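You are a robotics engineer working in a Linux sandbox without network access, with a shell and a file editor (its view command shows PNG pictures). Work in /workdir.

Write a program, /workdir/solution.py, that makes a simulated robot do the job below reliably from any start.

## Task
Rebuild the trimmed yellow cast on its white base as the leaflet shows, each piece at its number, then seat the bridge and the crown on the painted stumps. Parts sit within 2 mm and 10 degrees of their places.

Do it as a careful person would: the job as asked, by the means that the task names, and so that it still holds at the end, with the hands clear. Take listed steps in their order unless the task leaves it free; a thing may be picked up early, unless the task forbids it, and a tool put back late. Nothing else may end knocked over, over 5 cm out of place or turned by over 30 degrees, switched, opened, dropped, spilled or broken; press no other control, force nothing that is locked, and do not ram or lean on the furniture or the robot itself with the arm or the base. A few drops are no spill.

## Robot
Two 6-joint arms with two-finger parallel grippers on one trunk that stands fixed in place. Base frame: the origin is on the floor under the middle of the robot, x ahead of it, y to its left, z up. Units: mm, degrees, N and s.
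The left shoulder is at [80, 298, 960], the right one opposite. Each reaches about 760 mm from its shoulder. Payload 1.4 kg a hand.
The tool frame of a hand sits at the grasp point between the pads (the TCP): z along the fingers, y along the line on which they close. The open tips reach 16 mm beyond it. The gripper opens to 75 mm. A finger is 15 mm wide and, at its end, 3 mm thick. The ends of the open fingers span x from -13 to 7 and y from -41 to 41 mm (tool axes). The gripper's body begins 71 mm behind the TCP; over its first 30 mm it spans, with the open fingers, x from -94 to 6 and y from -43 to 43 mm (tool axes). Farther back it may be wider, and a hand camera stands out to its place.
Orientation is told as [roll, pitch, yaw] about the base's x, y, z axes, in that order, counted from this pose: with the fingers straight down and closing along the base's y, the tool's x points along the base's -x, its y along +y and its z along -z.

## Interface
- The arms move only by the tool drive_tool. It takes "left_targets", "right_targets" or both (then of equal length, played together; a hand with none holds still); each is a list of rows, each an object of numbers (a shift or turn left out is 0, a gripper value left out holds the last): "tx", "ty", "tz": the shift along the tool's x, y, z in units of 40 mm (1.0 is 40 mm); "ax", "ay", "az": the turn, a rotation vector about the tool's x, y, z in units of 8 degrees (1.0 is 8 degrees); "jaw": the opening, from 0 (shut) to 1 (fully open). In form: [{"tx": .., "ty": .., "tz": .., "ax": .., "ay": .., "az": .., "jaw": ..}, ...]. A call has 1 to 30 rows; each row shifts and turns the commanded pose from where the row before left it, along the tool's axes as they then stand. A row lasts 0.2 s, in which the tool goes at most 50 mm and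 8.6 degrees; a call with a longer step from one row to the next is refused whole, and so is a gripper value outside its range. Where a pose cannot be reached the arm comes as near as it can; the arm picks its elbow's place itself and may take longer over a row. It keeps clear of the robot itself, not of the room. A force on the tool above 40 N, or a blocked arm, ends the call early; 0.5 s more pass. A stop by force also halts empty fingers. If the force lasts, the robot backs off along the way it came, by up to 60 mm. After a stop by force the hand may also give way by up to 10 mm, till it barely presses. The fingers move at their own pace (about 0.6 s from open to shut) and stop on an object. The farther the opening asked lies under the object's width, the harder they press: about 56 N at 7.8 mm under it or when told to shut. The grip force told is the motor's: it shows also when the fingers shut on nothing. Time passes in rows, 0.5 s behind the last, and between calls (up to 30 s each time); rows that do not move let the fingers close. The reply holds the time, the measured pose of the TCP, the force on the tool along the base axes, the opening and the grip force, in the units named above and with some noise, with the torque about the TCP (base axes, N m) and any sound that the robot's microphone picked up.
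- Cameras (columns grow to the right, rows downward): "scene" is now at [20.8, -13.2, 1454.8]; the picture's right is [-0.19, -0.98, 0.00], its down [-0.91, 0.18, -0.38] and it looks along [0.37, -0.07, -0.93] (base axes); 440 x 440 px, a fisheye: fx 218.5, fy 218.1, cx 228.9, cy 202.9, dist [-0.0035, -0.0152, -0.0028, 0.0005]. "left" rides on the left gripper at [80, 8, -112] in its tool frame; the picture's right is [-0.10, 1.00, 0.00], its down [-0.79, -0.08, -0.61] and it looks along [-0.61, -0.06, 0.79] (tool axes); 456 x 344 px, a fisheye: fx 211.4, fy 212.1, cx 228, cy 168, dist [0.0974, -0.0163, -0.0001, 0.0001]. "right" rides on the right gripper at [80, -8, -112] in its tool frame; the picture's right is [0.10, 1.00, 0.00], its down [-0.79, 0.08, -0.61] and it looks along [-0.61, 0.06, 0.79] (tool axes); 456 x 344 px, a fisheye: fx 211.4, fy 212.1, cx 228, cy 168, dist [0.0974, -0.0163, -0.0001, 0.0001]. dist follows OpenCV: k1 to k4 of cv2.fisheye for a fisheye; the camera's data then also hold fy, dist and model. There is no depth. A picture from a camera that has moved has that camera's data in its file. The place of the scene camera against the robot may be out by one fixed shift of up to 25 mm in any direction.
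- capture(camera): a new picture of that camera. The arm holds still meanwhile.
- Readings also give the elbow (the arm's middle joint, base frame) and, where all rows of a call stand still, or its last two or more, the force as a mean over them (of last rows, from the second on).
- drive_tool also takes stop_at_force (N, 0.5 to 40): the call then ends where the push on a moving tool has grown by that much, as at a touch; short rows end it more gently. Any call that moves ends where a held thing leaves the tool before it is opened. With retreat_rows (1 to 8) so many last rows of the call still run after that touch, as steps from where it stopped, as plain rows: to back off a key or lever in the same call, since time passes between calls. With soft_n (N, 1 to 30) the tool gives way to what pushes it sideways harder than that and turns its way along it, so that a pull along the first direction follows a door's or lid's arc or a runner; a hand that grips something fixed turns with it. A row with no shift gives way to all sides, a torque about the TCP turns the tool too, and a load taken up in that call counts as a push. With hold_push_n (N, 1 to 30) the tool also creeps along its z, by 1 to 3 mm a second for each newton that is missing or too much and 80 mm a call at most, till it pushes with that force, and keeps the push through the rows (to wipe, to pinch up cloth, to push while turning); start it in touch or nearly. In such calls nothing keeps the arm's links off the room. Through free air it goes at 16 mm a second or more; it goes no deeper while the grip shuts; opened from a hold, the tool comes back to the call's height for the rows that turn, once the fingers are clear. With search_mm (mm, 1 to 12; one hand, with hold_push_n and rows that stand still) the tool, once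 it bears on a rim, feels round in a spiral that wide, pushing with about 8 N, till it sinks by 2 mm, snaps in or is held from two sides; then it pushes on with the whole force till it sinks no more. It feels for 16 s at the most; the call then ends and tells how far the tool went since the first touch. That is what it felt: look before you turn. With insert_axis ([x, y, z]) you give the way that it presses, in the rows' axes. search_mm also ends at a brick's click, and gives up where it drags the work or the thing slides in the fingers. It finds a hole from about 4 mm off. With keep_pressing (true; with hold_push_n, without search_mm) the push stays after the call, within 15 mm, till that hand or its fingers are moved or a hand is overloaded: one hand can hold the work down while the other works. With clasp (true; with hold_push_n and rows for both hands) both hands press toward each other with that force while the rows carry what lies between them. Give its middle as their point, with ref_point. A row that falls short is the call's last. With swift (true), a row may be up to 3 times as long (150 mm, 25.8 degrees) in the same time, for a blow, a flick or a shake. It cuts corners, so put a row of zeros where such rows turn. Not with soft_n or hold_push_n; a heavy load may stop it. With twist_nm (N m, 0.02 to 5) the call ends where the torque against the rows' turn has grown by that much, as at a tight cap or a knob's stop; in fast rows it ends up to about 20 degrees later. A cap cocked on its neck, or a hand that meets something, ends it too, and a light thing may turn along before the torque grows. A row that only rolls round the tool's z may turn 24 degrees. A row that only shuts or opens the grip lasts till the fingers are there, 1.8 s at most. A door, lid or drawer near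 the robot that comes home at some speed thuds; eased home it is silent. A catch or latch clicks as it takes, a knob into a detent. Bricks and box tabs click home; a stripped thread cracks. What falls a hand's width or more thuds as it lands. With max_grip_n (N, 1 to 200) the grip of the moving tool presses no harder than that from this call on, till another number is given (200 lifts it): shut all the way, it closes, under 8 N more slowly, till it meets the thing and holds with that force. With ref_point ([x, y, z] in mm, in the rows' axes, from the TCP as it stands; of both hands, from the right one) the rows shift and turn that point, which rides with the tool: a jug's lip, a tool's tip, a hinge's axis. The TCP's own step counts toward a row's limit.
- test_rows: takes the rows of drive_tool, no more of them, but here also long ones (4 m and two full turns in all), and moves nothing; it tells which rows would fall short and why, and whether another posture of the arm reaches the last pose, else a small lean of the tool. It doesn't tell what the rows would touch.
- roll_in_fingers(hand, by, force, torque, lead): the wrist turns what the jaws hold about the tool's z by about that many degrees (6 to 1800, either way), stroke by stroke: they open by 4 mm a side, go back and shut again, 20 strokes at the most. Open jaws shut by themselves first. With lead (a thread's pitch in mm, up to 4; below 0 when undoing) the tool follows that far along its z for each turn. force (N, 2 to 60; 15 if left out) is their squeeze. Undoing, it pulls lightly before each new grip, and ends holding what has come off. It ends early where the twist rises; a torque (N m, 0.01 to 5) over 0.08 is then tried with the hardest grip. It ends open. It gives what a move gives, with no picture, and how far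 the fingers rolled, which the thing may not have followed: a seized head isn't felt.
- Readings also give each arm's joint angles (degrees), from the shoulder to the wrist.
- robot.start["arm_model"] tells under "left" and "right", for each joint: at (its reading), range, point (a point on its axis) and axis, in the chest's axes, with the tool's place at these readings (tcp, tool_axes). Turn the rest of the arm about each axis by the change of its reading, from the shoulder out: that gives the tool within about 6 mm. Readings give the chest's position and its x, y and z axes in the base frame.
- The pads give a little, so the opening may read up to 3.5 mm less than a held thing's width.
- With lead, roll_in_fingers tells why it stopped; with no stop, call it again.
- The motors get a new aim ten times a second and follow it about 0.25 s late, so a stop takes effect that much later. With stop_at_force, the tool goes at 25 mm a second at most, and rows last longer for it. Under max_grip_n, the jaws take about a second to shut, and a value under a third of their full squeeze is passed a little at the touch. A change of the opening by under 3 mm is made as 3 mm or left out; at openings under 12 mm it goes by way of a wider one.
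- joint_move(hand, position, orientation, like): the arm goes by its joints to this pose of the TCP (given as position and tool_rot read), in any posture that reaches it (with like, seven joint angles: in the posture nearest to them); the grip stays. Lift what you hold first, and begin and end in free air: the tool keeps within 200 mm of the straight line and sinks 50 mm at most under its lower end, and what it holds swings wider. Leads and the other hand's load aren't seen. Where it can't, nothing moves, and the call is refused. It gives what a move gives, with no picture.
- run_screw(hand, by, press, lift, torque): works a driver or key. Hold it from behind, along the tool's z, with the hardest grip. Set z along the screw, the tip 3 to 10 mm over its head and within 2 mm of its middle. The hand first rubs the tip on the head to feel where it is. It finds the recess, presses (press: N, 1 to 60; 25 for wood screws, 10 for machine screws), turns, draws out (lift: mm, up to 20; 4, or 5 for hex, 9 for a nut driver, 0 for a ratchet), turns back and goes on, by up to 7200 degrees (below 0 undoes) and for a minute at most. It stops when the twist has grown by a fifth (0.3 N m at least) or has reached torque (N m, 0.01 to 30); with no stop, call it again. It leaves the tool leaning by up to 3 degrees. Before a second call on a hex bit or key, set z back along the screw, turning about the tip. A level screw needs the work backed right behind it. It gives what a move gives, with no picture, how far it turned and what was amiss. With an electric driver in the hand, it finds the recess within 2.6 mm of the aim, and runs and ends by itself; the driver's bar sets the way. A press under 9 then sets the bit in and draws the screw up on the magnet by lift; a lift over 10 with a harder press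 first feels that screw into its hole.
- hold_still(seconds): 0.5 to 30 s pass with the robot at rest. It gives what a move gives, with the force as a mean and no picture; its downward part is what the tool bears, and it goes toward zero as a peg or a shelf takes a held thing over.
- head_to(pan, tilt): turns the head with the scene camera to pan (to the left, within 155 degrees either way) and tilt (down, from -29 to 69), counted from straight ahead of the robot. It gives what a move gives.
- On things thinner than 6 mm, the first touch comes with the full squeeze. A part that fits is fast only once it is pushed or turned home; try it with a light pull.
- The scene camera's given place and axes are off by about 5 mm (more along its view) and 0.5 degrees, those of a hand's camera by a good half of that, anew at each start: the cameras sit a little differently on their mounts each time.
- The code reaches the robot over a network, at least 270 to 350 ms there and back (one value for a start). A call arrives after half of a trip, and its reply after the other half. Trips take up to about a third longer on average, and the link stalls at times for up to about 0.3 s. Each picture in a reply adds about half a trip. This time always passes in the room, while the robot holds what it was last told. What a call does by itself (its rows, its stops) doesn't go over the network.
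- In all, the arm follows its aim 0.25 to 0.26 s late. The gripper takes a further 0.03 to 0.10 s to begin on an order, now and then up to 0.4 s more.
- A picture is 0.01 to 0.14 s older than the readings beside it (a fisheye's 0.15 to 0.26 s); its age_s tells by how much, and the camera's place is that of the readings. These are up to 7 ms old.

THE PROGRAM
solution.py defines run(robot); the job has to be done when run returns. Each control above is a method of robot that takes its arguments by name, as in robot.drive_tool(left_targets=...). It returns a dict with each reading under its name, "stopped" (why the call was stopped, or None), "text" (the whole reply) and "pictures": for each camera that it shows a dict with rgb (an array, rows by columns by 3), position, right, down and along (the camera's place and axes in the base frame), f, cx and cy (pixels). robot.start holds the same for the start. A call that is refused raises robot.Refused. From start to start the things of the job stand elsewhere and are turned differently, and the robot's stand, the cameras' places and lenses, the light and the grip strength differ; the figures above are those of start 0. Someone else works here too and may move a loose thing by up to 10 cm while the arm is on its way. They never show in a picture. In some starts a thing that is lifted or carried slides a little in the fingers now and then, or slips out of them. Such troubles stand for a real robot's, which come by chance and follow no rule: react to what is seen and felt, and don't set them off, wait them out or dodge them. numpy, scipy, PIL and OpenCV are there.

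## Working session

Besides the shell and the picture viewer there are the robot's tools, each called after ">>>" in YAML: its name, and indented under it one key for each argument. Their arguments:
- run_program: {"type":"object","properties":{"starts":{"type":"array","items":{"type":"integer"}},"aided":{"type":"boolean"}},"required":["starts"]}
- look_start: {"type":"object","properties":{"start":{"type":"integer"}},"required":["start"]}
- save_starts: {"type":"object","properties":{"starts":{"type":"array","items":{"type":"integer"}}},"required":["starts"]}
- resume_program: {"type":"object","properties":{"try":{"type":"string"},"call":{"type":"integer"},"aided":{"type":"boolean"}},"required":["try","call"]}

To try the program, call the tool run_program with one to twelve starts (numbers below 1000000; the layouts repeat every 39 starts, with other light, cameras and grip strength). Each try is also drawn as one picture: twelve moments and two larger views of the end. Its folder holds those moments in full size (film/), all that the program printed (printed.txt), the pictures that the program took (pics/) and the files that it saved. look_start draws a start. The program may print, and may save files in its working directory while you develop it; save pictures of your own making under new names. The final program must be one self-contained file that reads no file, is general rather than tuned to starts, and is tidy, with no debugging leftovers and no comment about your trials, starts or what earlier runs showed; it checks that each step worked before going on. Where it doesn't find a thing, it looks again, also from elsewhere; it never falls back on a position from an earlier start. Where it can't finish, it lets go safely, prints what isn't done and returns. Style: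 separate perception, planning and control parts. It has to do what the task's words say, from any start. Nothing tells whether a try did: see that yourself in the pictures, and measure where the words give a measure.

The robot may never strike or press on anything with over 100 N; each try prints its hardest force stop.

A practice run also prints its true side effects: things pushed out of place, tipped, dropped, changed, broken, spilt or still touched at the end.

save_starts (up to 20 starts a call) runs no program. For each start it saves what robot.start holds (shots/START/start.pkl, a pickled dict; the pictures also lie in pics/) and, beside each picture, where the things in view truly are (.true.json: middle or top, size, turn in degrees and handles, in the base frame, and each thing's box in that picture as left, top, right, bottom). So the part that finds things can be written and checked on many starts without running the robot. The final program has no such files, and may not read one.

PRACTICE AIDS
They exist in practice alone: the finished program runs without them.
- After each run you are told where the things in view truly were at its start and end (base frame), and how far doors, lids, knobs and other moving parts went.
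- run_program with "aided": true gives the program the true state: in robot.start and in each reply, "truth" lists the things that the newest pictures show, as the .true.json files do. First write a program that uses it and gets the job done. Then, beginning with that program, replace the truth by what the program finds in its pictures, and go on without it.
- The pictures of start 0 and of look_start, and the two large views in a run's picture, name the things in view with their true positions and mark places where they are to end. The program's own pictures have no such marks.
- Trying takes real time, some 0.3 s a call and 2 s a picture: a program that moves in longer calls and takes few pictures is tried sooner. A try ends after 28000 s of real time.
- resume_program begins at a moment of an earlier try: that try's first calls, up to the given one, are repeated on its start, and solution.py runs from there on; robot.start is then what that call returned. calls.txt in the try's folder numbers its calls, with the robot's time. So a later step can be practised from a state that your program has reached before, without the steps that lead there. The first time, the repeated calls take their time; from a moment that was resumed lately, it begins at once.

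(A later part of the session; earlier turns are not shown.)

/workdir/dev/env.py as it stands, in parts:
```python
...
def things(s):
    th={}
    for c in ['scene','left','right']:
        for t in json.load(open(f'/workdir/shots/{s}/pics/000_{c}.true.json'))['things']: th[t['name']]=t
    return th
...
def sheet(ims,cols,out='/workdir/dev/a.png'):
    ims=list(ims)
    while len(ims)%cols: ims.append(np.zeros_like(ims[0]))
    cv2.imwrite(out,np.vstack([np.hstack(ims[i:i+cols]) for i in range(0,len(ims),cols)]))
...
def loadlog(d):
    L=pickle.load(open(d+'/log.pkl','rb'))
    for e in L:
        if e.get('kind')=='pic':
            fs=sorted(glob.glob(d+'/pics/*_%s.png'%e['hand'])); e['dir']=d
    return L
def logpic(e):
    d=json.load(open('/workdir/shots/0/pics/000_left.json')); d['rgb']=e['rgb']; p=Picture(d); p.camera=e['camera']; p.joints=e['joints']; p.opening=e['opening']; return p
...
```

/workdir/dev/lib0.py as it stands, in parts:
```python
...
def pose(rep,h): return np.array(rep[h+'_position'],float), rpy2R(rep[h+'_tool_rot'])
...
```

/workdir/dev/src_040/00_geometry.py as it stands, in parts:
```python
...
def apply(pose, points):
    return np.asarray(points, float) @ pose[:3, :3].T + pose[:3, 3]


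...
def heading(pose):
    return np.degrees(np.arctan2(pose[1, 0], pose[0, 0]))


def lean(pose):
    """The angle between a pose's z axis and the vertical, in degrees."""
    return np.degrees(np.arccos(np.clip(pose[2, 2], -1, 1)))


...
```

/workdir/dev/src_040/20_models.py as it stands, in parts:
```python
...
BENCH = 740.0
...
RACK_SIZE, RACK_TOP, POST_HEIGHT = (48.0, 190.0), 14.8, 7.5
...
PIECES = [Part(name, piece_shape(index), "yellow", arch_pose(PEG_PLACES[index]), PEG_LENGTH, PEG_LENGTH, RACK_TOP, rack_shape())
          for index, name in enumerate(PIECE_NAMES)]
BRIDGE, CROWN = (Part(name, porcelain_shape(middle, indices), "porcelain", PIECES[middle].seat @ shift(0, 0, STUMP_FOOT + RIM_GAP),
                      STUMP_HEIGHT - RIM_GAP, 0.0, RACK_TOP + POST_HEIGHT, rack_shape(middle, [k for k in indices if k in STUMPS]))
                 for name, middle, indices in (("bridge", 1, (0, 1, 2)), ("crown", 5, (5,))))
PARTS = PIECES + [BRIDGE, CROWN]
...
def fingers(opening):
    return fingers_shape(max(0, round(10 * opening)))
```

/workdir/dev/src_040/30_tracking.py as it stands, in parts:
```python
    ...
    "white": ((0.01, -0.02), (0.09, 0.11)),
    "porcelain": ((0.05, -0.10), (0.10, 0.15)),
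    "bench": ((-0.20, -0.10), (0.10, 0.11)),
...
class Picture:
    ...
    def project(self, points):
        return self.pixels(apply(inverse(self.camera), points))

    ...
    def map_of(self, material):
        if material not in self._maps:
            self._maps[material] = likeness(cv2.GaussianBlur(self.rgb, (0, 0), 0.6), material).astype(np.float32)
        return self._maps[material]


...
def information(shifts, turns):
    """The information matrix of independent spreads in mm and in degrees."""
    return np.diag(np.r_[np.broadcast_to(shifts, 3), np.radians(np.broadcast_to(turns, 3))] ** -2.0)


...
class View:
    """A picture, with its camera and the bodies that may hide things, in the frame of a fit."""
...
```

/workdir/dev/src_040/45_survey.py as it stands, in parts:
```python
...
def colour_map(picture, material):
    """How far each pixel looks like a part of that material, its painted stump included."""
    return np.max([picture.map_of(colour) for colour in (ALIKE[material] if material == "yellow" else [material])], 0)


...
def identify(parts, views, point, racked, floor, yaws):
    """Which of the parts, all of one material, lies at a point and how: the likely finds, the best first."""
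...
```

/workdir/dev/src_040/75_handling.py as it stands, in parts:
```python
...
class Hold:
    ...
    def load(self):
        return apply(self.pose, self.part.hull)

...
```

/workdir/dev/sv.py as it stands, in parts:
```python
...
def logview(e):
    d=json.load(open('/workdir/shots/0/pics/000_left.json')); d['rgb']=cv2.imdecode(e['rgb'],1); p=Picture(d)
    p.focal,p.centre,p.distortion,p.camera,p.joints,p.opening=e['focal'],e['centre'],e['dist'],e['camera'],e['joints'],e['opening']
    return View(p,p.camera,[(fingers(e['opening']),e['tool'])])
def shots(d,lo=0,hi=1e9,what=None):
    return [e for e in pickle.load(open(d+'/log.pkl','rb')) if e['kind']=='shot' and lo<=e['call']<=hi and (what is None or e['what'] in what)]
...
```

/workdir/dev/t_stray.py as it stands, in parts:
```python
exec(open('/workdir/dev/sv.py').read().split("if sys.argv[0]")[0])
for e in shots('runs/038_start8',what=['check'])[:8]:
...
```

View /workdir/dev/a.png

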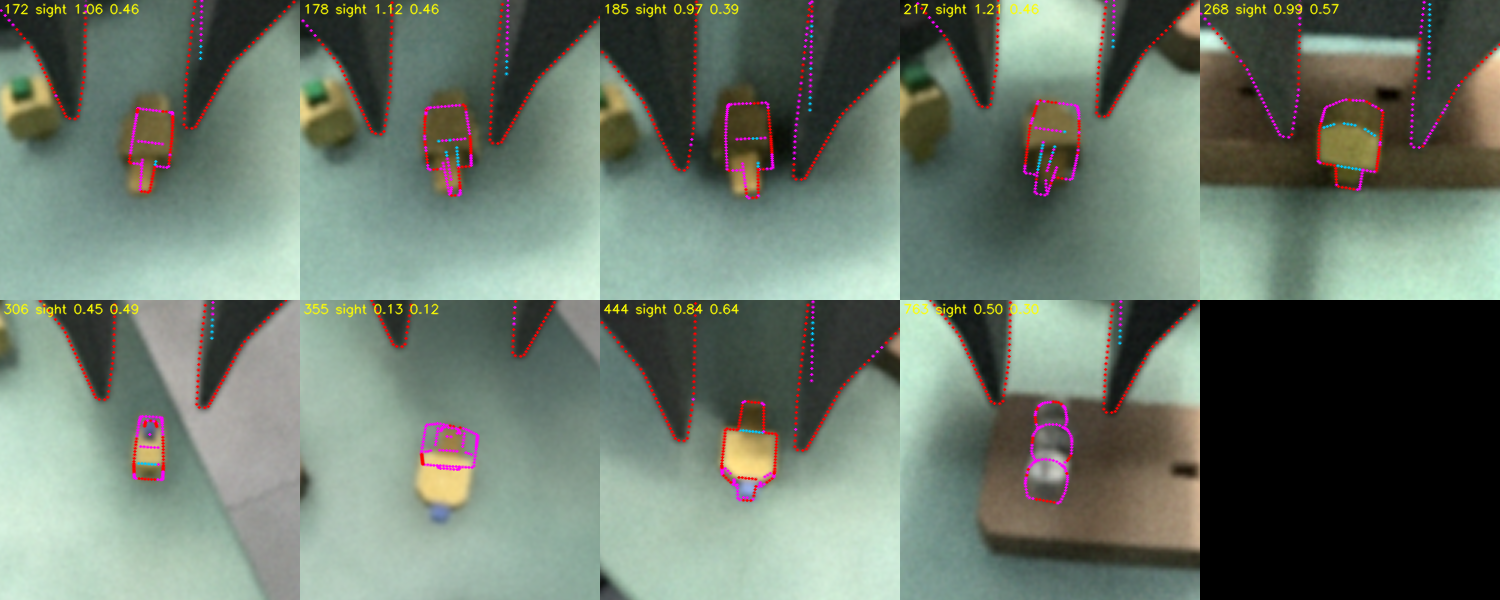

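```bash
cd /workdir && python - <<'E'
exec(open("dev/sv.py").read())
L=loadlog('runs/040_start16')
for e in L:
    if e['kind']=='examine' and e['call']<125: print(e['call'],e['point'].round(),e['count'],len(e['parts']),[(f[0][:5],int(lean(f[1])),int(heading(f[1])),round(float(f[2]),2)) for f in e['finds'][:3]])
ims=[]
for e in shots('runs/040_start16',306,306)+shots('runs/040_start16',327,327)+shots('runs/040_start16',763,763):
    v=logview(e); p,T=e['parts'][0]; c=v.picture.project(apply(T,p.middle)).astype(int)
    cut=lambda m: cv2.resize(np.uint8(np.clip(m,0,255))[max(c[1]-35,0):c[1]+35,c[0]-35:c[0]+35][::-1,::-1],(280,280),interpolation=0)
    ims+=[cut(v.picture.rgb[...,::-1])]+[cut(np.dstack([255*v.picture.map_of(m)]*3)) for m in (('yellow','blue','green','bench') if p in PIECES else('porcelain','white','wood','yellow'))]
sheet(ims,5)
E
sed -n 1,120p src/30_tracking.py
```

```text
69 [ 508. -279.  757.] 0 7 [('long ', 38, 114, 1.17), ('short', 0, 123, 1.09), ('short', 175, -59, 1.09)]
71 [ 517. -290.  754.] 1 7 [('long ', 0, 126, 1.3), ('short', 0, 126, 1.09), ('long ', 90, 27, 1.01)]
73 [ 349. -105.  757.] 0 6 [('short', 0, -22, 1.34), ('short', 175, 155, 1.1), ('short', 89, 165, 1.06)]
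76 [ 348. -103.  756.] 1 6 [('short', 0, -23, 1.38), ('short', 175, 158, 1.01), ('short', 48, 2, 0.97)]
78 [568. -30. 757.] 0 5 [('red d', 0, 84, 1.23), ('red d', 0, -90, 0.94), ('green', 0, 84, 0.89)]
81 [568. -32. 754.] 1 5 [('red d', 0, 85, 1.2), ('red d', 0, -93, 0.97), ('red d', 0, -166, 0.9)]
83 [ 427. -165.  746.] 0 4 [('molar', 98, 120, 1.18), ('gap p', 90, 127, 1.16), ('gap p', 90, -57, 1.12)]
85 [ 427. -166.  748.] 1 4 [('gap p', 89, 126, 1.15), ('gap p', 90, -56, 1.01), ('gap p', 90, -57, 0.99)]
87 [349. -39. 757.] 0 3 [('green', 122, -40, 1.06), ('green', 120, -144, 1.02), ('green', 90, -11, 1.01)]
90 [349. -42. 764.] 1 3 [('molar', 0, 134, 0.96), ('molar', 0, -53, 0.94), ('molar', 0, 50, 0.9)]
92 [349. -43. 760.] 2 3 [('molar', 0, -104, 0.97), ('molar', 0, 132, 0.89), ('molar', 0, -50, 0.87)]
95 [348. -42. 760.] 3 3 [('molar', 0, 132, 0.88), ('green', 0, 131, 0.79), ('green', 0, 129, 0.77)]
97 [ 412. -135.  757.] 0 3 [('green', 0, -123, 1.18), ('green', 180, 55, 0.86), ('molar', 0, -126, 0.85)]
100 [ 413. -139.  754.] 1 3 [('green', 0, -124, 1.2), ('blue ', 0, -106, 0.84), ('green', 180, 56, 0.82)]
102 [ 445. -267.  757.] 0 2 [('blue ', 0, 145, 0.96), ('blue ', 0, 75, 0.88), ('blue ', 0, -119, 0.7)]
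104 [ 447. -268.  754.] 1 2 [('blue ', 0, -161, 0.96), ('blue ', 0, 11, 0.73), ('blue ', 180, 18, 0.65)]
106 [ 535. -321.  746.] 0 1 []
108 [ 586. -108.  766.] 0 2 [('crown', 0, -40, 1.09)]
110 [ 585. -106.  766.] 1 2 [('crown', 0, -39, 0.98), ('crown', 108, 128, 0.77), ('crown', 108, -51, 0.77)]
112 [391.  39. 766.] 0 1 [('bridg', 0, -42, 0.99), ('bridg', 67, -33, 0.96), ('bridg', 61, -34, 0.89)]
114 [387.  46. 766.] 1 1 [('bridg', 0, -41, 1.03), ('bridg', 0, 137, 0.84)]


# ======================================================================================
# Perception: pictures, and the fit of a known shape to their edges.
# ======================================================================================

# Middle and spread of log(red / green) and log(blue / green), for each kind of surface.
CHROMA = {
    "yellow": ((0.11, -0.74), (0.15, 0.30)),
    "white": ((0.01, -0.02), (0.09, 0.11)),
    "porcelain": ((0.05, -0.10), (0.10, 0.15)),
    "bench": ((-0.20, -0.10), (0.10, 0.11)),
    "wood": ((0.21, -0.25), (0.09, 0.11)),
    "red": ((1.00, -0.20), (0.55, 0.30)),
    "green": ((-0.80, -0.50), (0.42, 0.28)),
    "blue": ((-0.50, 0.55), (0.35, 0.35)),
}


def likeness(rgb, material):
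    """How far colours look like that surface, from 0 to 1; strong light bleaches the yellow."""
    middle, spread = CHROMA[material]
    rgb = np.maximum(rgb, 0) + 4
    red, blue = (np.log(rgb[..., channel] / rgb[..., 1]) - due for channel, due in zip((0, 2), middle))
    if material == "yellow":
        bleached = np.clip((rgb[..., 1] - 195) / 35, 0, 1)
        blue = np.minimum(blue, 0) + np.maximum(blue - 0.3 * bleached, 0) * (1 + 0.5 * bleached)
    off = (red / spread[0]) ** 2 + (blue / spread[1]) ** 2
    darkest = 20 if np.hypot(*middle) < 0.5 else 8
    return np.clip((rgb.max(-1) - darkest) / 16, 0, 1) / (1 + (off / 1.2) ** 2)


class Picture:
    """A fisheye picture and the pose of its camera."""

    def __init__(self, data, white=(1, 1, 1)):
        self.rgb = np.asarray(data["rgb"], np.float32) / np.float32(white)
        self.focal = np.array([data["f"], data["fy"]])
        self.centre = np.array([data["cx"], data["cy"]])
        self.distortion = list(data["dist"])[::-1] + [1.0]
        axes = np.array([data["right"], data["down"], data["along"]]).T
        self.camera = make_pose(Rotation.from_matrix(axes).as_matrix(), data["position"])
        self.bright = max(np.percentile(self.rgb[::4, ::4].max(-1), 90), 140)
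        self.joints = None
        self.opening = None
        self._maps = {}

    def balanced(self, white):
        self.rgb, self._maps = self.rgb / np.float32(white), {}
        return self

    def pixels(self, points):
        """Where points of the camera's frame show."""
        across = np.hypot(points[..., 0], points[..., 1]) + 1e-9
        angle = np.minimum(np.arctan2(across, points[..., 2]), 1.7)
        scale = angle * np.polyval(self.distortion, angle ** 2) / across
        return points[..., :2] * scale[..., None] * self.focal + self.centre

    def rays(self, pixels):
        """The unit rays through pixels, in the camera's frame."""
        plane = (np.asarray(pixels, float) - self.centre) / self.focal
        radius = angle = np.hypot(plane[..., 0], plane[..., 1]) + 1e-9
        for _ in range(6):
            angle = radius / np.polyval(self.distortion, angle ** 2)
        return np.concatenate([plane * (np.sin(angle) / radius)[..., None], np.cos(angle)[..., None]], -1)

    def project(self, points):
        return self.pixels(apply(inverse(self.camera), points))

    def on_level(self, pixels, height):
        """Where the rays through pixels meet a level plane."""
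        rays = self.rays(pixels) @ self.camera[:3, :3].T
        return self.camera[:3, 3] + rays * (height - self.camera[2, 3]) / np.minimum(rays[..., 2:], -1e-6)

    def covers(self, pixels, border=3):
        size = np.array(self.rgb.shape[1::-1])
        return (((pixels >= border) & (pixels <= size - 1 - border)).all(-1)
                & (np.linalg.norm(pixels - self.centre, axis=-1) < 228 - border))

    def sample(self, pixels, image=None, interpolation=cv2.INTER_LINEAR):
        image = self.rgb if image is None else image
        grid = np.asarray(pixels, np.float32).reshape(-1, pixels.shape[-2], 2)
        values = cv2.remap(image, grid, None, interpolation)
        return values.reshape(pixels.shape[:-1] + image.shape[2:])

    def map_of(self, material):
        if material not in self._maps:
            self._maps[material] = likeness(cv2.GaussianBlur(self.rgb, (0, 0), 0.6), material).astype(np.float32)
        return self._maps[material]


def nudged(pose, change):
    """The pose shifted, and turned about its own origin, along the axes of its parent frame."""
    return make_pose(from_twist(change)[:3, :3] @ pose[:3, :3], pose[:3, 3] + change[:3])


def change_between(a, b):
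    return np.r_[b[:3, 3] - a[:3, 3], Rotation.from_matrix(b[:3, :3] @ a[:3, :3].T).as_rotvec()]


def information(shifts, turns):
    """The information matrix of independent spreads in mm and in degrees."""
    return np.diag(np.r_[np.broadcast_to(shifts, 3), np.radians(np.broadcast_to(turns, 3))] ** -2.0)


@dataclass
class View:
    """A picture, with its camera and the bodies that may hide things, in the frame of a fit."""
    picture: Picture
    camera: np.ndarray
    others: list = field(default_factory=list)
    steadiness: np.ndarray = field(default_factory=lambda: information(1e-3, 1e-3))
    shaded: bool = False

    def gloom(self, rgb):
        """How far colours are too dark to tell anything, if the thing sought is in the hand's shade."""
        return np.clip(4 - 12 * rgb.max(-1) / self.picture.bright, 0, 1) * self.shaded

    def meets(self, bodies, pixels):
        """The distance to the first of the bodies along each pixel's ray, its material and part."""
```

View /workdir/dev/a.png

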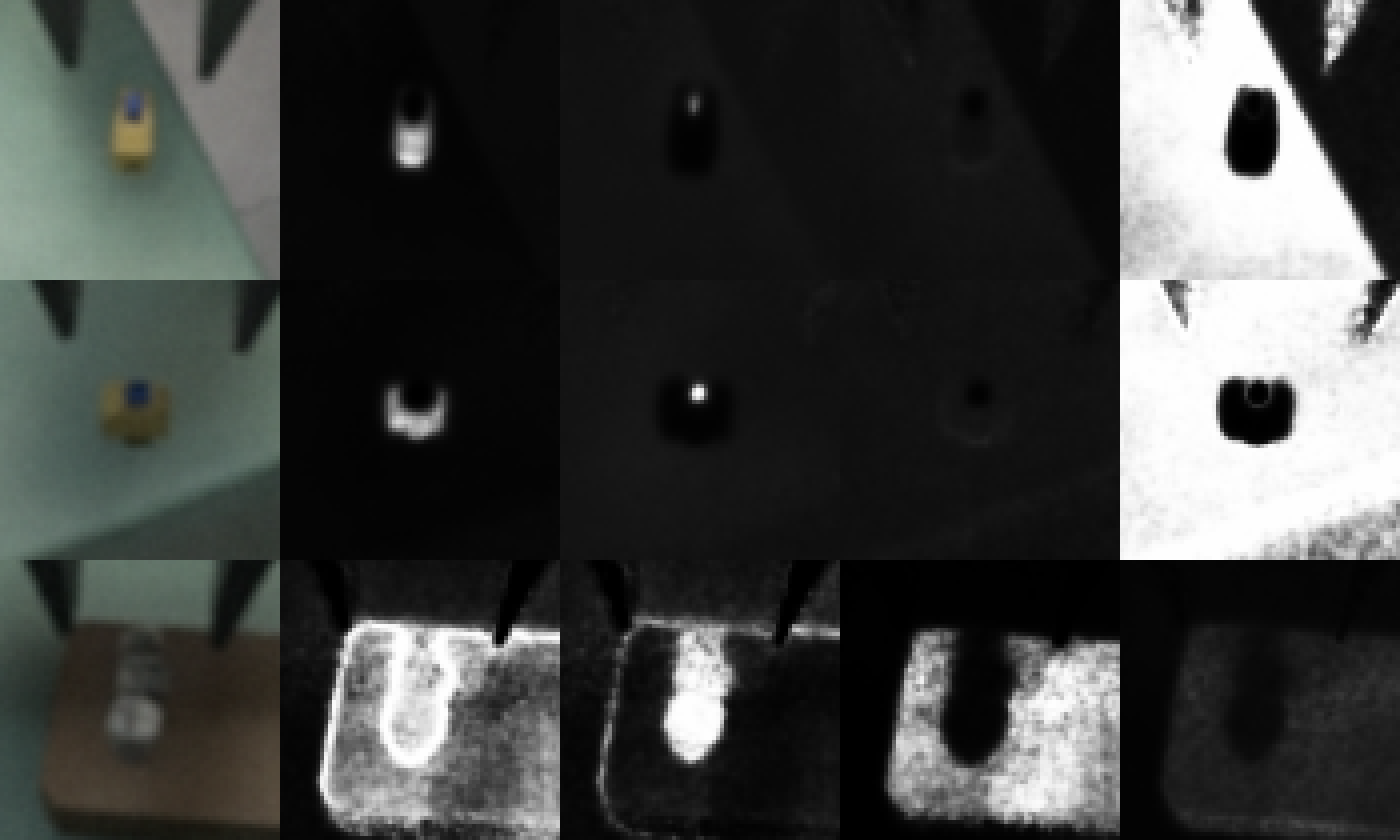

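```bash
cd /workdir && cat dev/t_ex.py; python dev/t_ex.py 040_start16 83 90; sed -n 120,269p src/30_tracking.py
```

```text
exec(open("dev/env.py").read())
run=sys.argv[1]; lo,hi=int(sys.argv[2]),int(sys.argv[3]); L=loadlog('runs/'+run); ims=[]
for e in L:
    if e['kind']=='examine' and lo<=e['call']<=hi:
        rgb,cam,op,tool=e['views'][0]
        p=logpic(dict(rgb=rgb,camera=cam,joints=None,opening=op))
        im=whole(p); uv=p.project(e['point'][None])[0]; cv2.circle(im,(int(456-uv[0]),int(344-uv[1])),22,(0,0,255),1)
        cv2.putText(im,'%d %s'%(e['call'],[(n[:4],round(float(s),2)) for n,_,s in e['finds'][:2]]),(3,13),0,.42,(0,255,255),1,cv2.LINE_AA)
        ims.append(im)
sheet(ims[:9],3)
        """The distance to the first of the bodies along each pixel's ray, its material and part."""
        rays = self.picture.rays(pixels) @ self.camera[:3, :3].T
        nearest = np.full(len(rays), np.inf)
        material, part = np.full(len(rays), "", "U8"), np.full(len(rays), -1)
        for index, (shape, pose) in enumerate(bodies):
            distance, which = shape.cast(apply(inverse(pose), self.camera[:3, 3]), rays @ pose[:3, :3])
            nearer = distance < nearest
            nearest[nearer] = distance[nearer]
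            material[nearer] = np.array(shape.materials)[which[nearer]]
            part[nearer] = which[nearer] if index == 0 else -1
        return nearest, material, part


class Edges:
    """The edges that a view shows within some pixels of those of a shape at a guessed pose."""

    STEP, PEAKS, NOISE, CLUTTER = 0.5, 3, 0.3, 0.06

    def __init__(self, view, shape, pose, reach):
        self.view, self.shape = view, shape
        self._choose(pose)
        self.offsets = np.zeros((len(self.index), self.PEAKS))
        self.scores = np.zeros((len(self.index), self.PEAKS))
        if len(self.index):
            self._measure(reach)

    def _pixels(self, pose, points):
        return self.view.picture.pixels(apply(inverse(self.view.camera) @ pose, points))

    def _choose(self, pose):
        """Keeps the outline, the sharp creases and the marks, as far as nothing hides them."""
        shape, picture = self.shape, self.view.picture
        sight = apply(inverse(pose), self.view.camera[:3, 3]) - shape.points
        facing = np.stack([(normal * unit(sight)).sum(1) for normal in (shape.n1, shape.n2)])
        outline = (facing[0] > 0) != (facing[1] > 0)
        mark = (shape.part < 0) & (facing[0] > 0.15)
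        crease = (facing.min(0) > 0.15) & shape.sharp
        index = np.flatnonzero((outline | mark | crease) & (shape.material != "hidden"))
        points, tangent = shape.points[index], shape.tangent[index]
        distance = np.linalg.norm(sight[index], axis=1)
        pixels = self._pixels(pose, points)
        along = (self._pixels(pose, points + 0.1 * tangent) - pixels) / 0.1
        outward = np.where(mark[index, None], np.cross(tangent, shape.n1[index]), (shape.n1 + shape.n2)[index])
        normal = unit(along)[:, ::-1] * [1, -1]
        normal *= np.sign(((self._pixels(pose, points + 0.1 * outward) - pixels) * normal).sum(1))[:, None]
        bodies = [(shape, pose)] + self.view.others
        probes = np.vstack([pixels - 0.5 * normal, pixels + 1.2 * normal])
        depth, material, part = (np.split(a, 2) for a in self.view.meets(bodies, probes))
        own = np.where(mark[index], part[0], shape.part[index])
        hidden = [(depth[k] < distance - 1.5) & ((part[k] != own) | (part[k] < 0)) for k in (0, 1)]
        scale = np.linalg.norm(along, axis=1)
        keep = ~hidden[0] & ~hidden[1] & picture.covers(pixels)
        keep &= outline[index] | (shape.to_corner[index] * scale > 0.8)
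        self.index, self.pixels, self.normal = index[keep], pixels[keep], normal[keep]
        self.material, self.behind = shape.material[self.index], material[1][keep]
        self.faint = self.material == self.behind
        self.weight = np.minimum(shape.length[self.index] * scale[keep] / 2, 1) * np.where(self.faint, 0.5, 1)

    def _measure(self, reach):
        """Finds the steps in colour across each edge, and rates them by the colours on their sides."""
        steps = np.arange(-reach - 2, reach + 2.01, self.STEP)
        lines = self.pixels[:, None] + steps[:, None] * self.normal[:, None]
        side = 0.7 * self.normal[:, None, ::-1] * [1, -1]
        profile = sum(self.view.picture.sample(lines + k * side, interpolation=cv2.INTER_CUBIC) for k in (-1, 0, 1)) / 3
        slope = np.sqrt(((profile[:, 2:] - profile[:, :-2]) ** 2).mean(2))
        before, height, after = slope[:, 1:-3], slope[:, 2:-2], slope[:, 3:-1]
        inside, outside = profile[:, :-6], profile[:, 6:]
        contrast = height / (2.0 + 0.03 * profile[:, 3:-3].mean(2))
        score = (height > before) * (height >= after) * contrast ** 2 / (1 + contrast ** 2)
        for material in np.unique(self.material):
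            rows = self.material == material
            if material in CHROMA:
                alike = likeness(outside[rows], material)
                dark = self.view.gloom(inside[rows]) * (outside[rows].sum(2) > inside[rows].sum(2))
                score[rows] *= 0.08 + 0.92 * np.maximum(likeness(inside[rows], material), 0.7 * dark)
                if material != "white":
                    score[rows] *= 1 - 0.8 * np.where(self.faint[rows, None], 1 - alike, alike)
                else:
                    brighter = inside[rows].mean(2) / (inside[rows].mean(2) + outside[rows].mean(2) + 1)
                    score[rows] *= np.clip(3 * brighter - 0.5, 0.1, 1)
            else:
                score[rows] *= outside[rows].sum(2) > inside[rows].sum(2)
        offsets = steps[3:-3] + self.STEP * np.clip(0.5 * (before - after) / (before - 2 * height + after - 1e-6), -1, 1)
        best = np.argsort(-score * np.exp(-0.5 * (offsets / reach) ** 2), axis=1)[:, :self.PEAKS]
        self.offsets, self.scores = np.take_along_axis(offsets, best, 1), np.take_along_axis(score, best, 1)

    def misses(self, pose, tolerance):
        """For each edge point: how far it is from the picture's edge, and how surely that is its own."""
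        moved = ((self._pixels(pose, self.shape.points[self.index]) - self.pixels) * self.normal).sum(1)
        gaps = self.offsets - moved[:, None]
        belief = self.scores * np.exp(-0.5 * (gaps / tolerance) ** 2)
        total = belief.sum(1)
        return (belief * gaps).sum(1) / (total + 1e-12), total / (total + self.CLUTTER), total

    def slopes(self, pose):
        """How each edge point moves across its edge as it shifts along the axes of the fit."""
        points = apply(pose, self.shape.points[self.index])
        probes = points + np.vstack([np.zeros(3), 0.01 * np.eye(3)])[:, None]
        pixels = self._pixels(np.eye(4), probes)
        return ((pixels[1:] - pixels[0]) * self.normal).sum(2).T / 0.01, points - pose[:3, 3]

    def equations(self, pose, tolerance):
        gaps, sureness, _ = self.misses(pose, tolerance)
        slopes, arms = self.slopes(pose)
        jacobian = np.c_[slopes, np.cross(arms, slopes)]
        weighted = jacobian.T * self.weight * sureness / max(self.NOISE, 0.6 * tolerance) ** 2
        return weighted @ jacobian, weighted @ gaps

    def support(self, pose):
        """The length of the clear edges that were found, and of those that should show."""
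        clear = self.weight * ~self.faint
        return clear @ np.minimum(self.misses(pose, 0.6)[2] / 0.4, 1), clear.sum()


@dataclass
class Fit:
    pose: np.ndarray
    information: np.ndarray
    support: float
    evidence: float
    poses: list


def fit_shape(shape, guess, prior, views, reaches=(5, 3, 2, 2), expected=None, shifts=0):
    """The pose at which the shape's edges lie on those of the views.

    prior is the information that the expected pose (by default the guess) carries. Each view
    may see the shape a little off the common pose, as far as its steadiness allows; shifts
    are first guesses of that.
    """
    pose, expected = guess, guess if expected is None else expected
    slack = np.zeros((len(views), 6))
    slack[:, :3] = shifts
    for reach in reaches:
        edges = [Edges(view, shape, nudged(pose, own), reach) for view, own in zip(views, slack)]
        for tolerance in np.maximum(reach * np.array([0.55, 0.4, 0.3, 0.22]), 0.45):
            total, pull, terms = prior.copy(), prior @ change_between(pose, expected), []
            for view, found, own in zip(views, edges, slack):
                hessian, gradient = found.equations(nudged(pose, own), tolerance)
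                give = np.linalg.inv(hessian + view.steadiness)
                rest = give @ (gradient - view.steadiness @ own)
                total += hessian - hessian @ give @ hessian
                pull += gradient - hessian @ rest
                terms.append((rest, give @ hessian))
            step = np.linalg.solve(total, pull)
            pose = nudged(pose, step)
            slack += [rest - coupling @ step for rest, coupling in terms]
    poses = [nudged(pose, own) for own in slack]
    found, due = np.sum([e.support(own) for e, own in zip(edges, poses)], axis=0)
    return Fit(pose, total, found / (due + 1), found, poses)
```

View /workdir/dev/a.png

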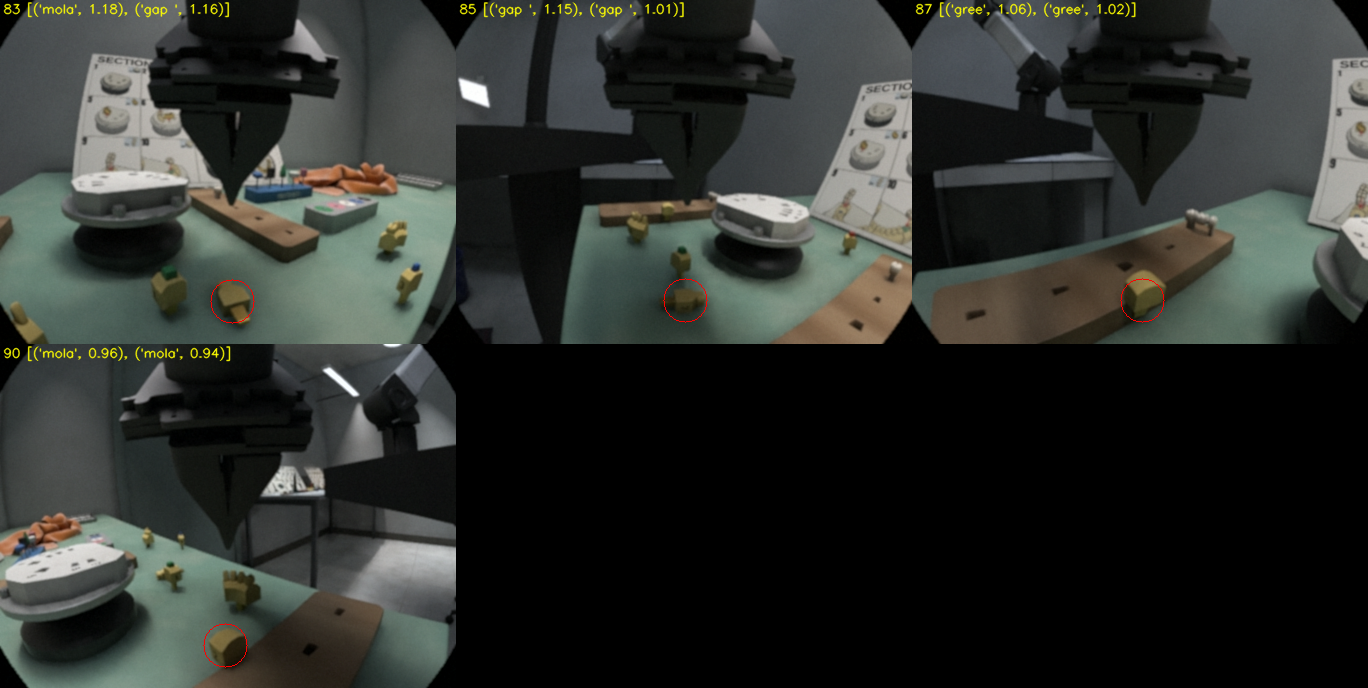

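```bash
cd /workdir && ls dev/*.py | tr '\n' ' '; python - <<'E'
exec(open("dev/env.py").read())
for d in sorted(glob.glob('runs/0[2-4]*')):
    try: L=pickle.load(open(d+'/log.pkl','rb'))
    except Exception as e: continue
    n=sum(e['kind']=='examine' for e in L); m=sum(e['kind']=='shot' and e['what']=='sight' for e in L)
    if n+m>8: print(d[5:],n,m,end='; ')
E
ls shots | tr '\n' ' '; cat dev/t_surv.py | head -40
```

```text
dev/arm_fit.py dev/arm_fit2.py dev/arm_fit3.py dev/arm_fit4.py dev/base_fit.py dev/cal2.py dev/cal3.py dev/crop.py dev/ed.py dev/env.py dev/ex.py dev/exp_a.py dev/exp_b.py dev/exp_c.py dev/exp_cal.py dev/exp_d.py dev/exp_e.py dev/exp_f.py dev/exp_fr.py dev/exp_one.py dev/exp_rep.py dev/exp_run.py dev/exp_s.py dev/exp_t.py dev/fit2.py dev/fit3.py dev/fit4.py dev/fit5.py dev/fit6.py dev/fr_an.py dev/harness.py dev/lib0.py dev/mk.py dev/mont.py dev/pm.py dev/reach.py dev/rs.py dev/sv.py dev/t.py dev/t2.py dev/t_all.py dev/t_cal.py dev/t_cases.py dev/t_chk.py dev/t_chk2.py dev/t_dest.py dev/t_ex.py dev/t_facets.py dev/t_false.py dev/t_g.py dev/t_held.py dev/t_hid.py dev/t_hv.py dev/t_id.py dev/t_near.py dev/t_ng2.py dev/t_nogrip.py dev/t_noway.py dev/t_opt.py dev/t_opt2.py dev/t_p2.py dev/t_park.py dev/t_plan.py dev/t_put.py dev/t_reach.py dev/t_rel.py dev/t_rest.py dev/t_riv.py dev/t_seat.py dev/t_send.py dev/t_send2.py dev/t_send3.py dev/t_seq.py dev/t_sight.py dev/t_sights.py dev/t_slide.py dev/t_stray.py dev/t_surv.py dev/t_track.py dev/tab.py dev/tr.py dev/vis0.py dev/vs.py dev/xlib.py dev/zv.py 021_start5 58 0; 021_start7 45 0; 022_start5 18 0; 023_start2 72 24; 023_start5 52 54; 025_start4 18 0; 026_start0 29 69; 026_start4 22 52; 027_start4 5 14; 028_start4 2 9; 029_start4 4 32; 034_start4 5 106; 035_start4 4 37; 036_start0 22 88; 036_start2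 37 100; 036_start5 30 124; 036_start6 38 106; 037_start6 0 20; 038_start1 30 18; 038_start3 44 73; 038_start7 15 0; 038_start8 19 96; 040_start1 20 42; 040_start11 69 48; 040_start12 18 44; 040_start14 26 34; 040_start16 36 80; 040_start3 21 71; 040_start7 18 92; 040_start9 25 32; 0 1 10 11 12 13 14 15 16 17 18 19 2 3 4 5 6 7 8 9 exec(open("dev/env.py").read())
run=sys.argv[1]; w,=loadck('runs/%s/ck_%s.pkl'%(run,sys.argv[2] if len(sys.argv)>2 else 0)); L=loadlog('runs/'+run)
tr={}
for e in L:
    for t in e.get('truth') or []: tr.setdefault(t['name'],t)
for n,t in tr.items():
    if any(k in n for k in('die','piece','porc','base')): print(n,t['centre'],t.get('yaw'),t.get('tilt'))
r=w.room
print({p.name:(f.middle.round(),round(f.score,2)) for p,f in r.loose.items()})
for e in L:
    if e['kind']=='spots': print(e['call'],[(m[0],s.round().tolist()) for m,s in e['spots']])
    if e['kind']=='examine' and e['call']<int(sys.argv[3] if len(sys.argv)>3 else 130): print(' ',e['call'],e['point'].round(),e['count'],[(n,round(s,2)) for n,_,s in e['finds'][:3]])
print('all yellow',[(s.round().tolist(),round(float(r.from_base(s)),1),round(float(r.from_leaflet(s)+r.leaflet_doubt),1)) for s in r.survey.spots('yellow')])
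s=r.survey
im=np.dstack([np.uint8(r.heights/58*255),np.uint8(s.bench())*120,np.uint8(np.clip(s.ayes[0].astype(int)*30,0,255))])
im=cv2.resize(im[::-1,::-1],None,fx=3,fy=3,interpolation=0)
cv2.imwrite('dev/a.png',im)
```

```bash
cd /workdir && cat > dev/mkset.py <<'E'
exec(open("dev/env.py").read())
S=[]
for d in sorted(glob.glob('runs/0[2-9]*')):
    if d[5:8] not in('023','026','036','038','040') and d[5:8]<'041': continue
    try: L=pickle.load(open(d+'/log.pkl','rb'))
    except Exception: continue
    s=int(d.split('start')[1]); tr={}
    ex=[e for e in L if e['kind']=='examine' and 'count' in e]
    sh=[e for e in L if e['kind']=='shot']
    if not ex or ex[0]['call']>130: continue
    first=sh[0]['call'] if sh else 130
    if s%39<20:
        tr=dict(things(s%39))
    else:
        for e in sh:
            for t in e.get('truth') or []: tr.setdefault(t['name'],t)
    for f in sorted(glob.glob(d+'/pics/*.true.json'))[:80]:
        for t in json.load(open(f))['things']: tr.setdefault(t['name'],t)
    for e in sh[:3]:
        for t in e.get('truth') or []: tr.setdefault(t['name'],t)
    cam=[(e['focal'],e['centre'],e['dist']) for e in sh if 'focal' in e][:1]
    seqs=[]
    for e in ex:
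        if e['call']>first: break
        if e['count']==0: seqs.append([])
        seqs[-1].append(e)
    for q in seqs:
        c=[(np.linalg.norm((np.array(t['centre'])-q[0]['point'])[:2]),n) for n,t in tr.items() if any(n.endswith(p.name) for p in PARTS)]
        dist,n=min(c); t=tr[n] if dist<22 else None
        S.append(dict(run=d[5:],call=q[0]['call'],views=[(cv2.imencode('.png',e['views'][0][0])[1],)+tuple(e['views'][0][1:]) for e in q],points=[e['point'] for e in q],truth=t,cam=cam,yellow=q[0]['parts'][0] not in('bridge','crown'),finds=q[-1]['finds'][:1]))
pickle.dump(S,open('dev/set.pkl','wb')); print(len(S),sum(e['truth'] is not None for e in S))
import collections
off=collections.defaultdict(list)
for e in S:
    t=e['truth']
    if t and e['finds'] and t['name'].endswith(e['finds'][0][0]) and t['tilt']<10: off[e['finds'][0][0]].append(int((heading(e['finds'][0][1])-t['yaw']+180)%360-180))
for k,v in off.items(): print(k,v)
print([(e['run'],e['call'],e['finds'][0][0],round(e['finds'][0][2],2)) for e in S if not e['truth'] and e['finds'] and e['finds'][0][2]>.8])
E
python dev/mkset.py
```

```text
194 177
short front piece [0, 0, 0, 0, 0, 0, 0, 0, -2, 0, 0, -1, -1, -1, -1, 0, 0, 0, -1, -1]
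blue die [-2, 0, -1, 0, 0, 0, 0, -3, 2, 0, 0, 0, 0, 0, 0, -1, 0, -1, 0]
red die [0, 0, 0, 0, 0, 0, 0, 0, 0, 1, -5, 0, 0, 0, 1, 0, 0, 2, 1, 0]
green die [-1, 0, 0, 0, 0, 0, 0, 0, -1, 0, 0, 0, 0, 179, 0, 0, 0, -3, 0, 0]
gap piece [1, 0, 0, 0, 0, 0, 0, 0, 0, 0, 0, 0, 0, 0, 0, 0, 0, 0]
long front piece [0, 0, 1, 1, 0, 1, 0, 0, 0, 0, 1, 0, 1, 1, 0, 0, 0, 0, 0]
bridge [-1, 0, 0, 1, 0, 0, 0, 0, 0, 0, 0, -1, 0, 0, 0, 0, 0, 0, 0, 0]
crown [0, 0, 0, 0, 0, 0, 0, 1, 0, 0, 1, 0, 1]
[('023_start2', 106, 'crown', np.float64(1.07)), ('023_start5', 108, 'crown', np.float64(1.1)), ('036_start2', 100, 'crown', np.float64(1.09)), ('038_start1', 105, 'crown', np.float64(1.09)), ('040_start1', 101, 'crown', np.float64(1.04)), ('040_start12', 103, 'crown', np.float64(1.02)), ('040_start3', 125, 'molar piece', np.float64(1.29)), ('040_start9', 104, 'crown', np.float64(0.99))]
```

```bash
cd /workdir && cat > dev/t_set.py <<'E'
import os; os.environ['OMP_NUM_THREADS']=os.environ['OPENBLAS_NUM_THREADS']='1'
exec(open("dev/env.py").read()); cv2.setNumThreads(1)
from multiprocessing import Pool
S=pickle.load(open('dev/set.pkl','rb')); SH=os.environ.get('SH','0')=='1'
def views_of(e):
    V=[]
    for rgb,cam,op,tool in e['views']:
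        p=logpic(dict(rgb=cv2.imdecode(rgb,1),camera=cam,joints=None,opening=op))
        if e['cam']: p.focal,p.centre,p.distortion=e['cam'][0]
        V.append(View(p,cam,[(fingers(op),tool)],information(2.5,1.0),SH))
    return V
def right(f,t):
    if not t['name'].endswith(f.part.name): return False
    if t['tilt']>45: return abs(f.pose[2,0])>.9
    return lean(f.pose)<10 and abs((heading(f.pose)-t['yaw']+180)%360-180)<20
def one(k):
    e=S[k]; t=e['truth']; V=views_of(e); parts=PIECES if e['yellow'] else [BRIDGE,CROWN]
    racked=bool(t) and (not e['yellow'] or (t['foot_top_z'][0]>743 and t['tilt']<10)); out=[]
    yaws=(t['yaw'],t['yaw']+180) if racked and not e['yellow'] else range(0,360,12)
    for n in range(1,min(len(V),2)+1):
        F=identify(parts,V[:n],e['points'][n-1],racked,BENCH+RACK_TOP*racked,yaws)
        ok=[f.score for f in F if t and right(f,t)]; bad=[f for f in F if not(t and right(f,t)) and not(t and f.part is CROWN and 'crown' in t['name'] and lean(f.pose)<10)]
        out.append((max(ok,default=0),bad[0].score if bad else 0,(bad[0].part.name[:4],int(lean(bad[0].pose))) if bad else None))
    return out
if sys.argv[0].endswith('t_set.py'):
  sel=[k for k,e in enumerate(S) if eval(sys.argv[2] if len(sys.argv)>2 else 'True')]
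  t0=time.time()
  with Pool(2) as P: R=P.map(one,sel,2)
  pickle.dump(dict(zip(sel,R)),open('dev/res_%s.pkl'%sys.argv[1],'wb'))
  for y in (True,False):
    for n in (0,1):
        a=np.array([r[n][:2] for k,r in zip(sel,R) if S[k]['truth'] and S[k]['yellow']==y and len(r)>n])
        if len(a): print('yellow' if y else 'porc',n+1,len(a),'right pct 2,10,50',np.percentile(a[:,0],[2,10,50]),'margin',np.percentile(a[:,0]-a[:,1],[2,10,25,50]),'wrong',(a[:,1]>a[:,0]).sum())
  for k,r in zip(sel,R):
    t=S[k]['truth']
    if t and (r[-1][0]-r[-1][1]<.05 or r[-1][0]<.92): print(k,S[k]['run'],S[k]['call'],t['name'][-12:],[(round(float(a),2),round(float(b),2),c) for a,b,c in r])
  print(round(time.time()-t0))
E
python dev/t_set.py a "e['truth'] and e['run']>'036'"
```

```text
yellow 1 115 right pct 2,10,50 [0.   0.   1.21] margin [-1.29 -1.16 -0.69  0.13] wrong 43
yellow 2 111 right pct 2,10,50 [0.  1.  1.3] margin [-1.11  0.05  0.21  0.29] wrong 8
porc 1 27 right pct 2,10,50 [0.81 0.95 1.08] margin [0.07 0.13 0.16 0.23] wrong 0
porc 2 26 right pct 2,10,50 [0.9  0.95 1.03] margin [0.15 0.19 0.2  0.23] wrong 0
69 036_start6 73  front piece [(1.24, 1.05, ('mola', 0)), (1.19, 1.18, ('shor', 0))]
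73 036_start6 89 molar piece [(1.27, 1.0, ('red ', 90)), (1.25, 1.2, ('mola', 103))]
80 038_start1 79 gap piece [(0.0, 1.21, ('gap ', 90)), (0.0, 0.34, ('blue', 123))]
82 038_start1 87 blue die [(0.0, 1.01, ('long', 90)), (0.0, 1.24, ('long', 90))]
83 038_start1 92  front piece [(0.0, 0.0, None)]
84 038_start1 94  front piece [(0.0, 0.0, None)]
85 038_start1 96  front piece [(0.0, 0.0, None)]
86 038_start1 98  front piece [(0.0, 0.0, None)]
87 038_start1 100 gap piece [(0.0, 1.24, ('gap ', 0)), (0.0, 0.0, None)]
107 038_start8 68 molar piece [(1.06, 1.18, ('gap ', 90)), (0.0, 1.13, ('gap ', 90))]
115 038_start8 106 celain crown [(0.93, 0.57, ('brid', 0)), (0.92, 0.5, ('brid', 0))]
120 040_start1 85 molar piece [(1.2, 1.28, ('mola', 103)), (0.0, 1.07, ('mola', 98))]
124 040_start1 105 elain bridge [(1.01, 0.86, ('crow', 0)), (0.87, 0.76, ('crow', 0))]
129 040_start11 89 green die [(0.0, 0.77, ('gap ', 0)), (0.0, 0.94, ('gap ', 0))]
137 040_start12 84  front piece [(1.0, 0.98, ('shor', 0)), (1.08, 1.07, ('shor', 0))]
146 040_start14 81 blue die [(0.43, 0.67, ('blue', 123)), (0.54, 0.88, ('blue', 0))]
160 040_start16 83 molar piece [(1.0, 1.2, ('mola', 99)), (0.0, 1.02, ('gap ', 90))]
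162 040_start16 97 green die [(0.73, 0.69, ('mola', 179)), (0.83, 0.78, ('gap ', 0))]
186 040_start9 74 molar piece [(1.03, 1.16, ('mola', 103)), (0.0, 1.17, ('gap ', 90))]
247
```

```bash
cd /workdir && cat > dev/t_setv.py <<'E'
exec(open("dev/t_set.py").read())
ims=[]
for k in eval(sys.argv[1]):
    e=S[k]; V=views_of(e)[:2]
    for n,v in enumerate(V):
        p=v.picture; c=np.clip(p.project(e['points'][1 if len(V)>1 else 0]).astype(int),35,[420,308])
        cut=lambda m: cv2.resize(np.uint8(np.clip(m,0,255))[c[1]-35:c[1]+35,c[0]-35:c[0]+35][::-1,::-1],(175,175),interpolation=cv2.INTER_CUBIC)
        a=cut(p.rgb[...,::-1]*220/np.percentile(p.rgb,98)).copy(); cv2.putText(a,str(k),(2,12),0,.5,(255,0,255))
        ims+=[a,cut(np.dstack([255*colour_map(p,'yellow' if e['yellow'] else 'porcelain')]*3))]
    ims+=[ims[-1]*0]*(4-2*len(V))
sheet(ims,8)
E
python dev/t_setv.py "107,120,160,186,129,146,162,137,69,73"; python - <<'E'
exec(open("dev/env.py").read())
for p in PARTS: print(p.name,[tuple(r[2,:3].round(1).tolist()) for r in p.rests])
E
```

```text
red die [(0.0, 0.0, 1.0), (-1.0, -0.1, 0.0), (1.0, -0.0, 0.0), (-0.0, 1.0, 0.0), (0.0, -1.0, 0.0), (-0.0, 0.0, -1.0), (0.0, -0.8, -0.5), (0.0, 0.9, -0.5)]
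gap piece [(0.0, 0.0, 1.0), (-1.0, -0.1, 0.0), (1.0, -0.1, 0.0), (-0.0, 1.0, -0.0), (0.0, -1.0, -0.0), (-0.0, 0.0, -1.0), (-0.0, 0.5, -0.9), (0.0, -0.5, -0.9)]
blue die [(0.0, 0.0, 1.0), (-1.0, -0.1, 0.0), (1.0, -0.1, 0.0), (-0.0, 1.0, -0.0), (0.0, -1.0, 0.0), (0.0, -0.8, -0.6), (-0.0, 0.0, -1.0), (0.0, 0.8, -0.5)]
short front piece [(0.0, 0.0, 1.0), (0.9, -0.4, 0.0), (-0.8, -0.6, 0.0), (0.0, -0.9, -0.4), (0.1, 0.1, -1.0), (-0.1, 0.9, -0.5), (0.1, 1.0, 0.0), (0.0, -1.0, 0.0), (0.7, -0.3, 0.7)]
long front piece [(0.0, 0.0, 1.0), (-0.0, -0.9, -0.4), (-0.1, -0.1, -1.0), (-0.9, -0.4, 0.0), (0.0, 0.9, -0.4), (-0.6, -0.3, 0.8), (0.0, 1.0, -0.0), (-0.0, -1.0, 0.0)]
green die [(0.0, 0.0, 1.0), (1.0, -0.1, 0.0), (-1.0, -0.1, 0.0), (0.0, 1.0, -0.0), (-0.0, -1.0, 0.0), (-0.0, 0.0, -1.0), (0.0, -0.8, -0.5), (0.0, 0.9, -0.5)]
molar piece [(0.0, 0.0, 1.0), (-1.0, -0.0, 0.0), (1.0, -0.1, -0.0), (0.0, -1.0, -0.3), (-0.0, 0.0, -1.0), (0.0, 1.0, -0.2)]
bridge [(0.0, 0.0, 1.0), (0.0, 0.0, -1.0), (-0.1, 0.8, 0.6), (-0.0, -0.9, -0.4), (0.1, 0.9, -0.4), (-0.0, -1.0, -0.1), (0.1, 1.0, -0.1), (1.0, -0.1, 0.1), (-1.0, -0.2, 0.2)]
crown [(0.0, 0.0, 1.0), (-0.0, 0.0, -1.0), (-1.0, 0.0, -0.3), (1.0, 0.0, -0.3), (0.0, 0.9, -0.4), (0.0, -0.9, -0.4), (0.0, 0.9, 0.4), (0.0, -0.9, 0.4), (-0.4, 0.8, -0.4), (0.4, 0.8, -0.4)]
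```

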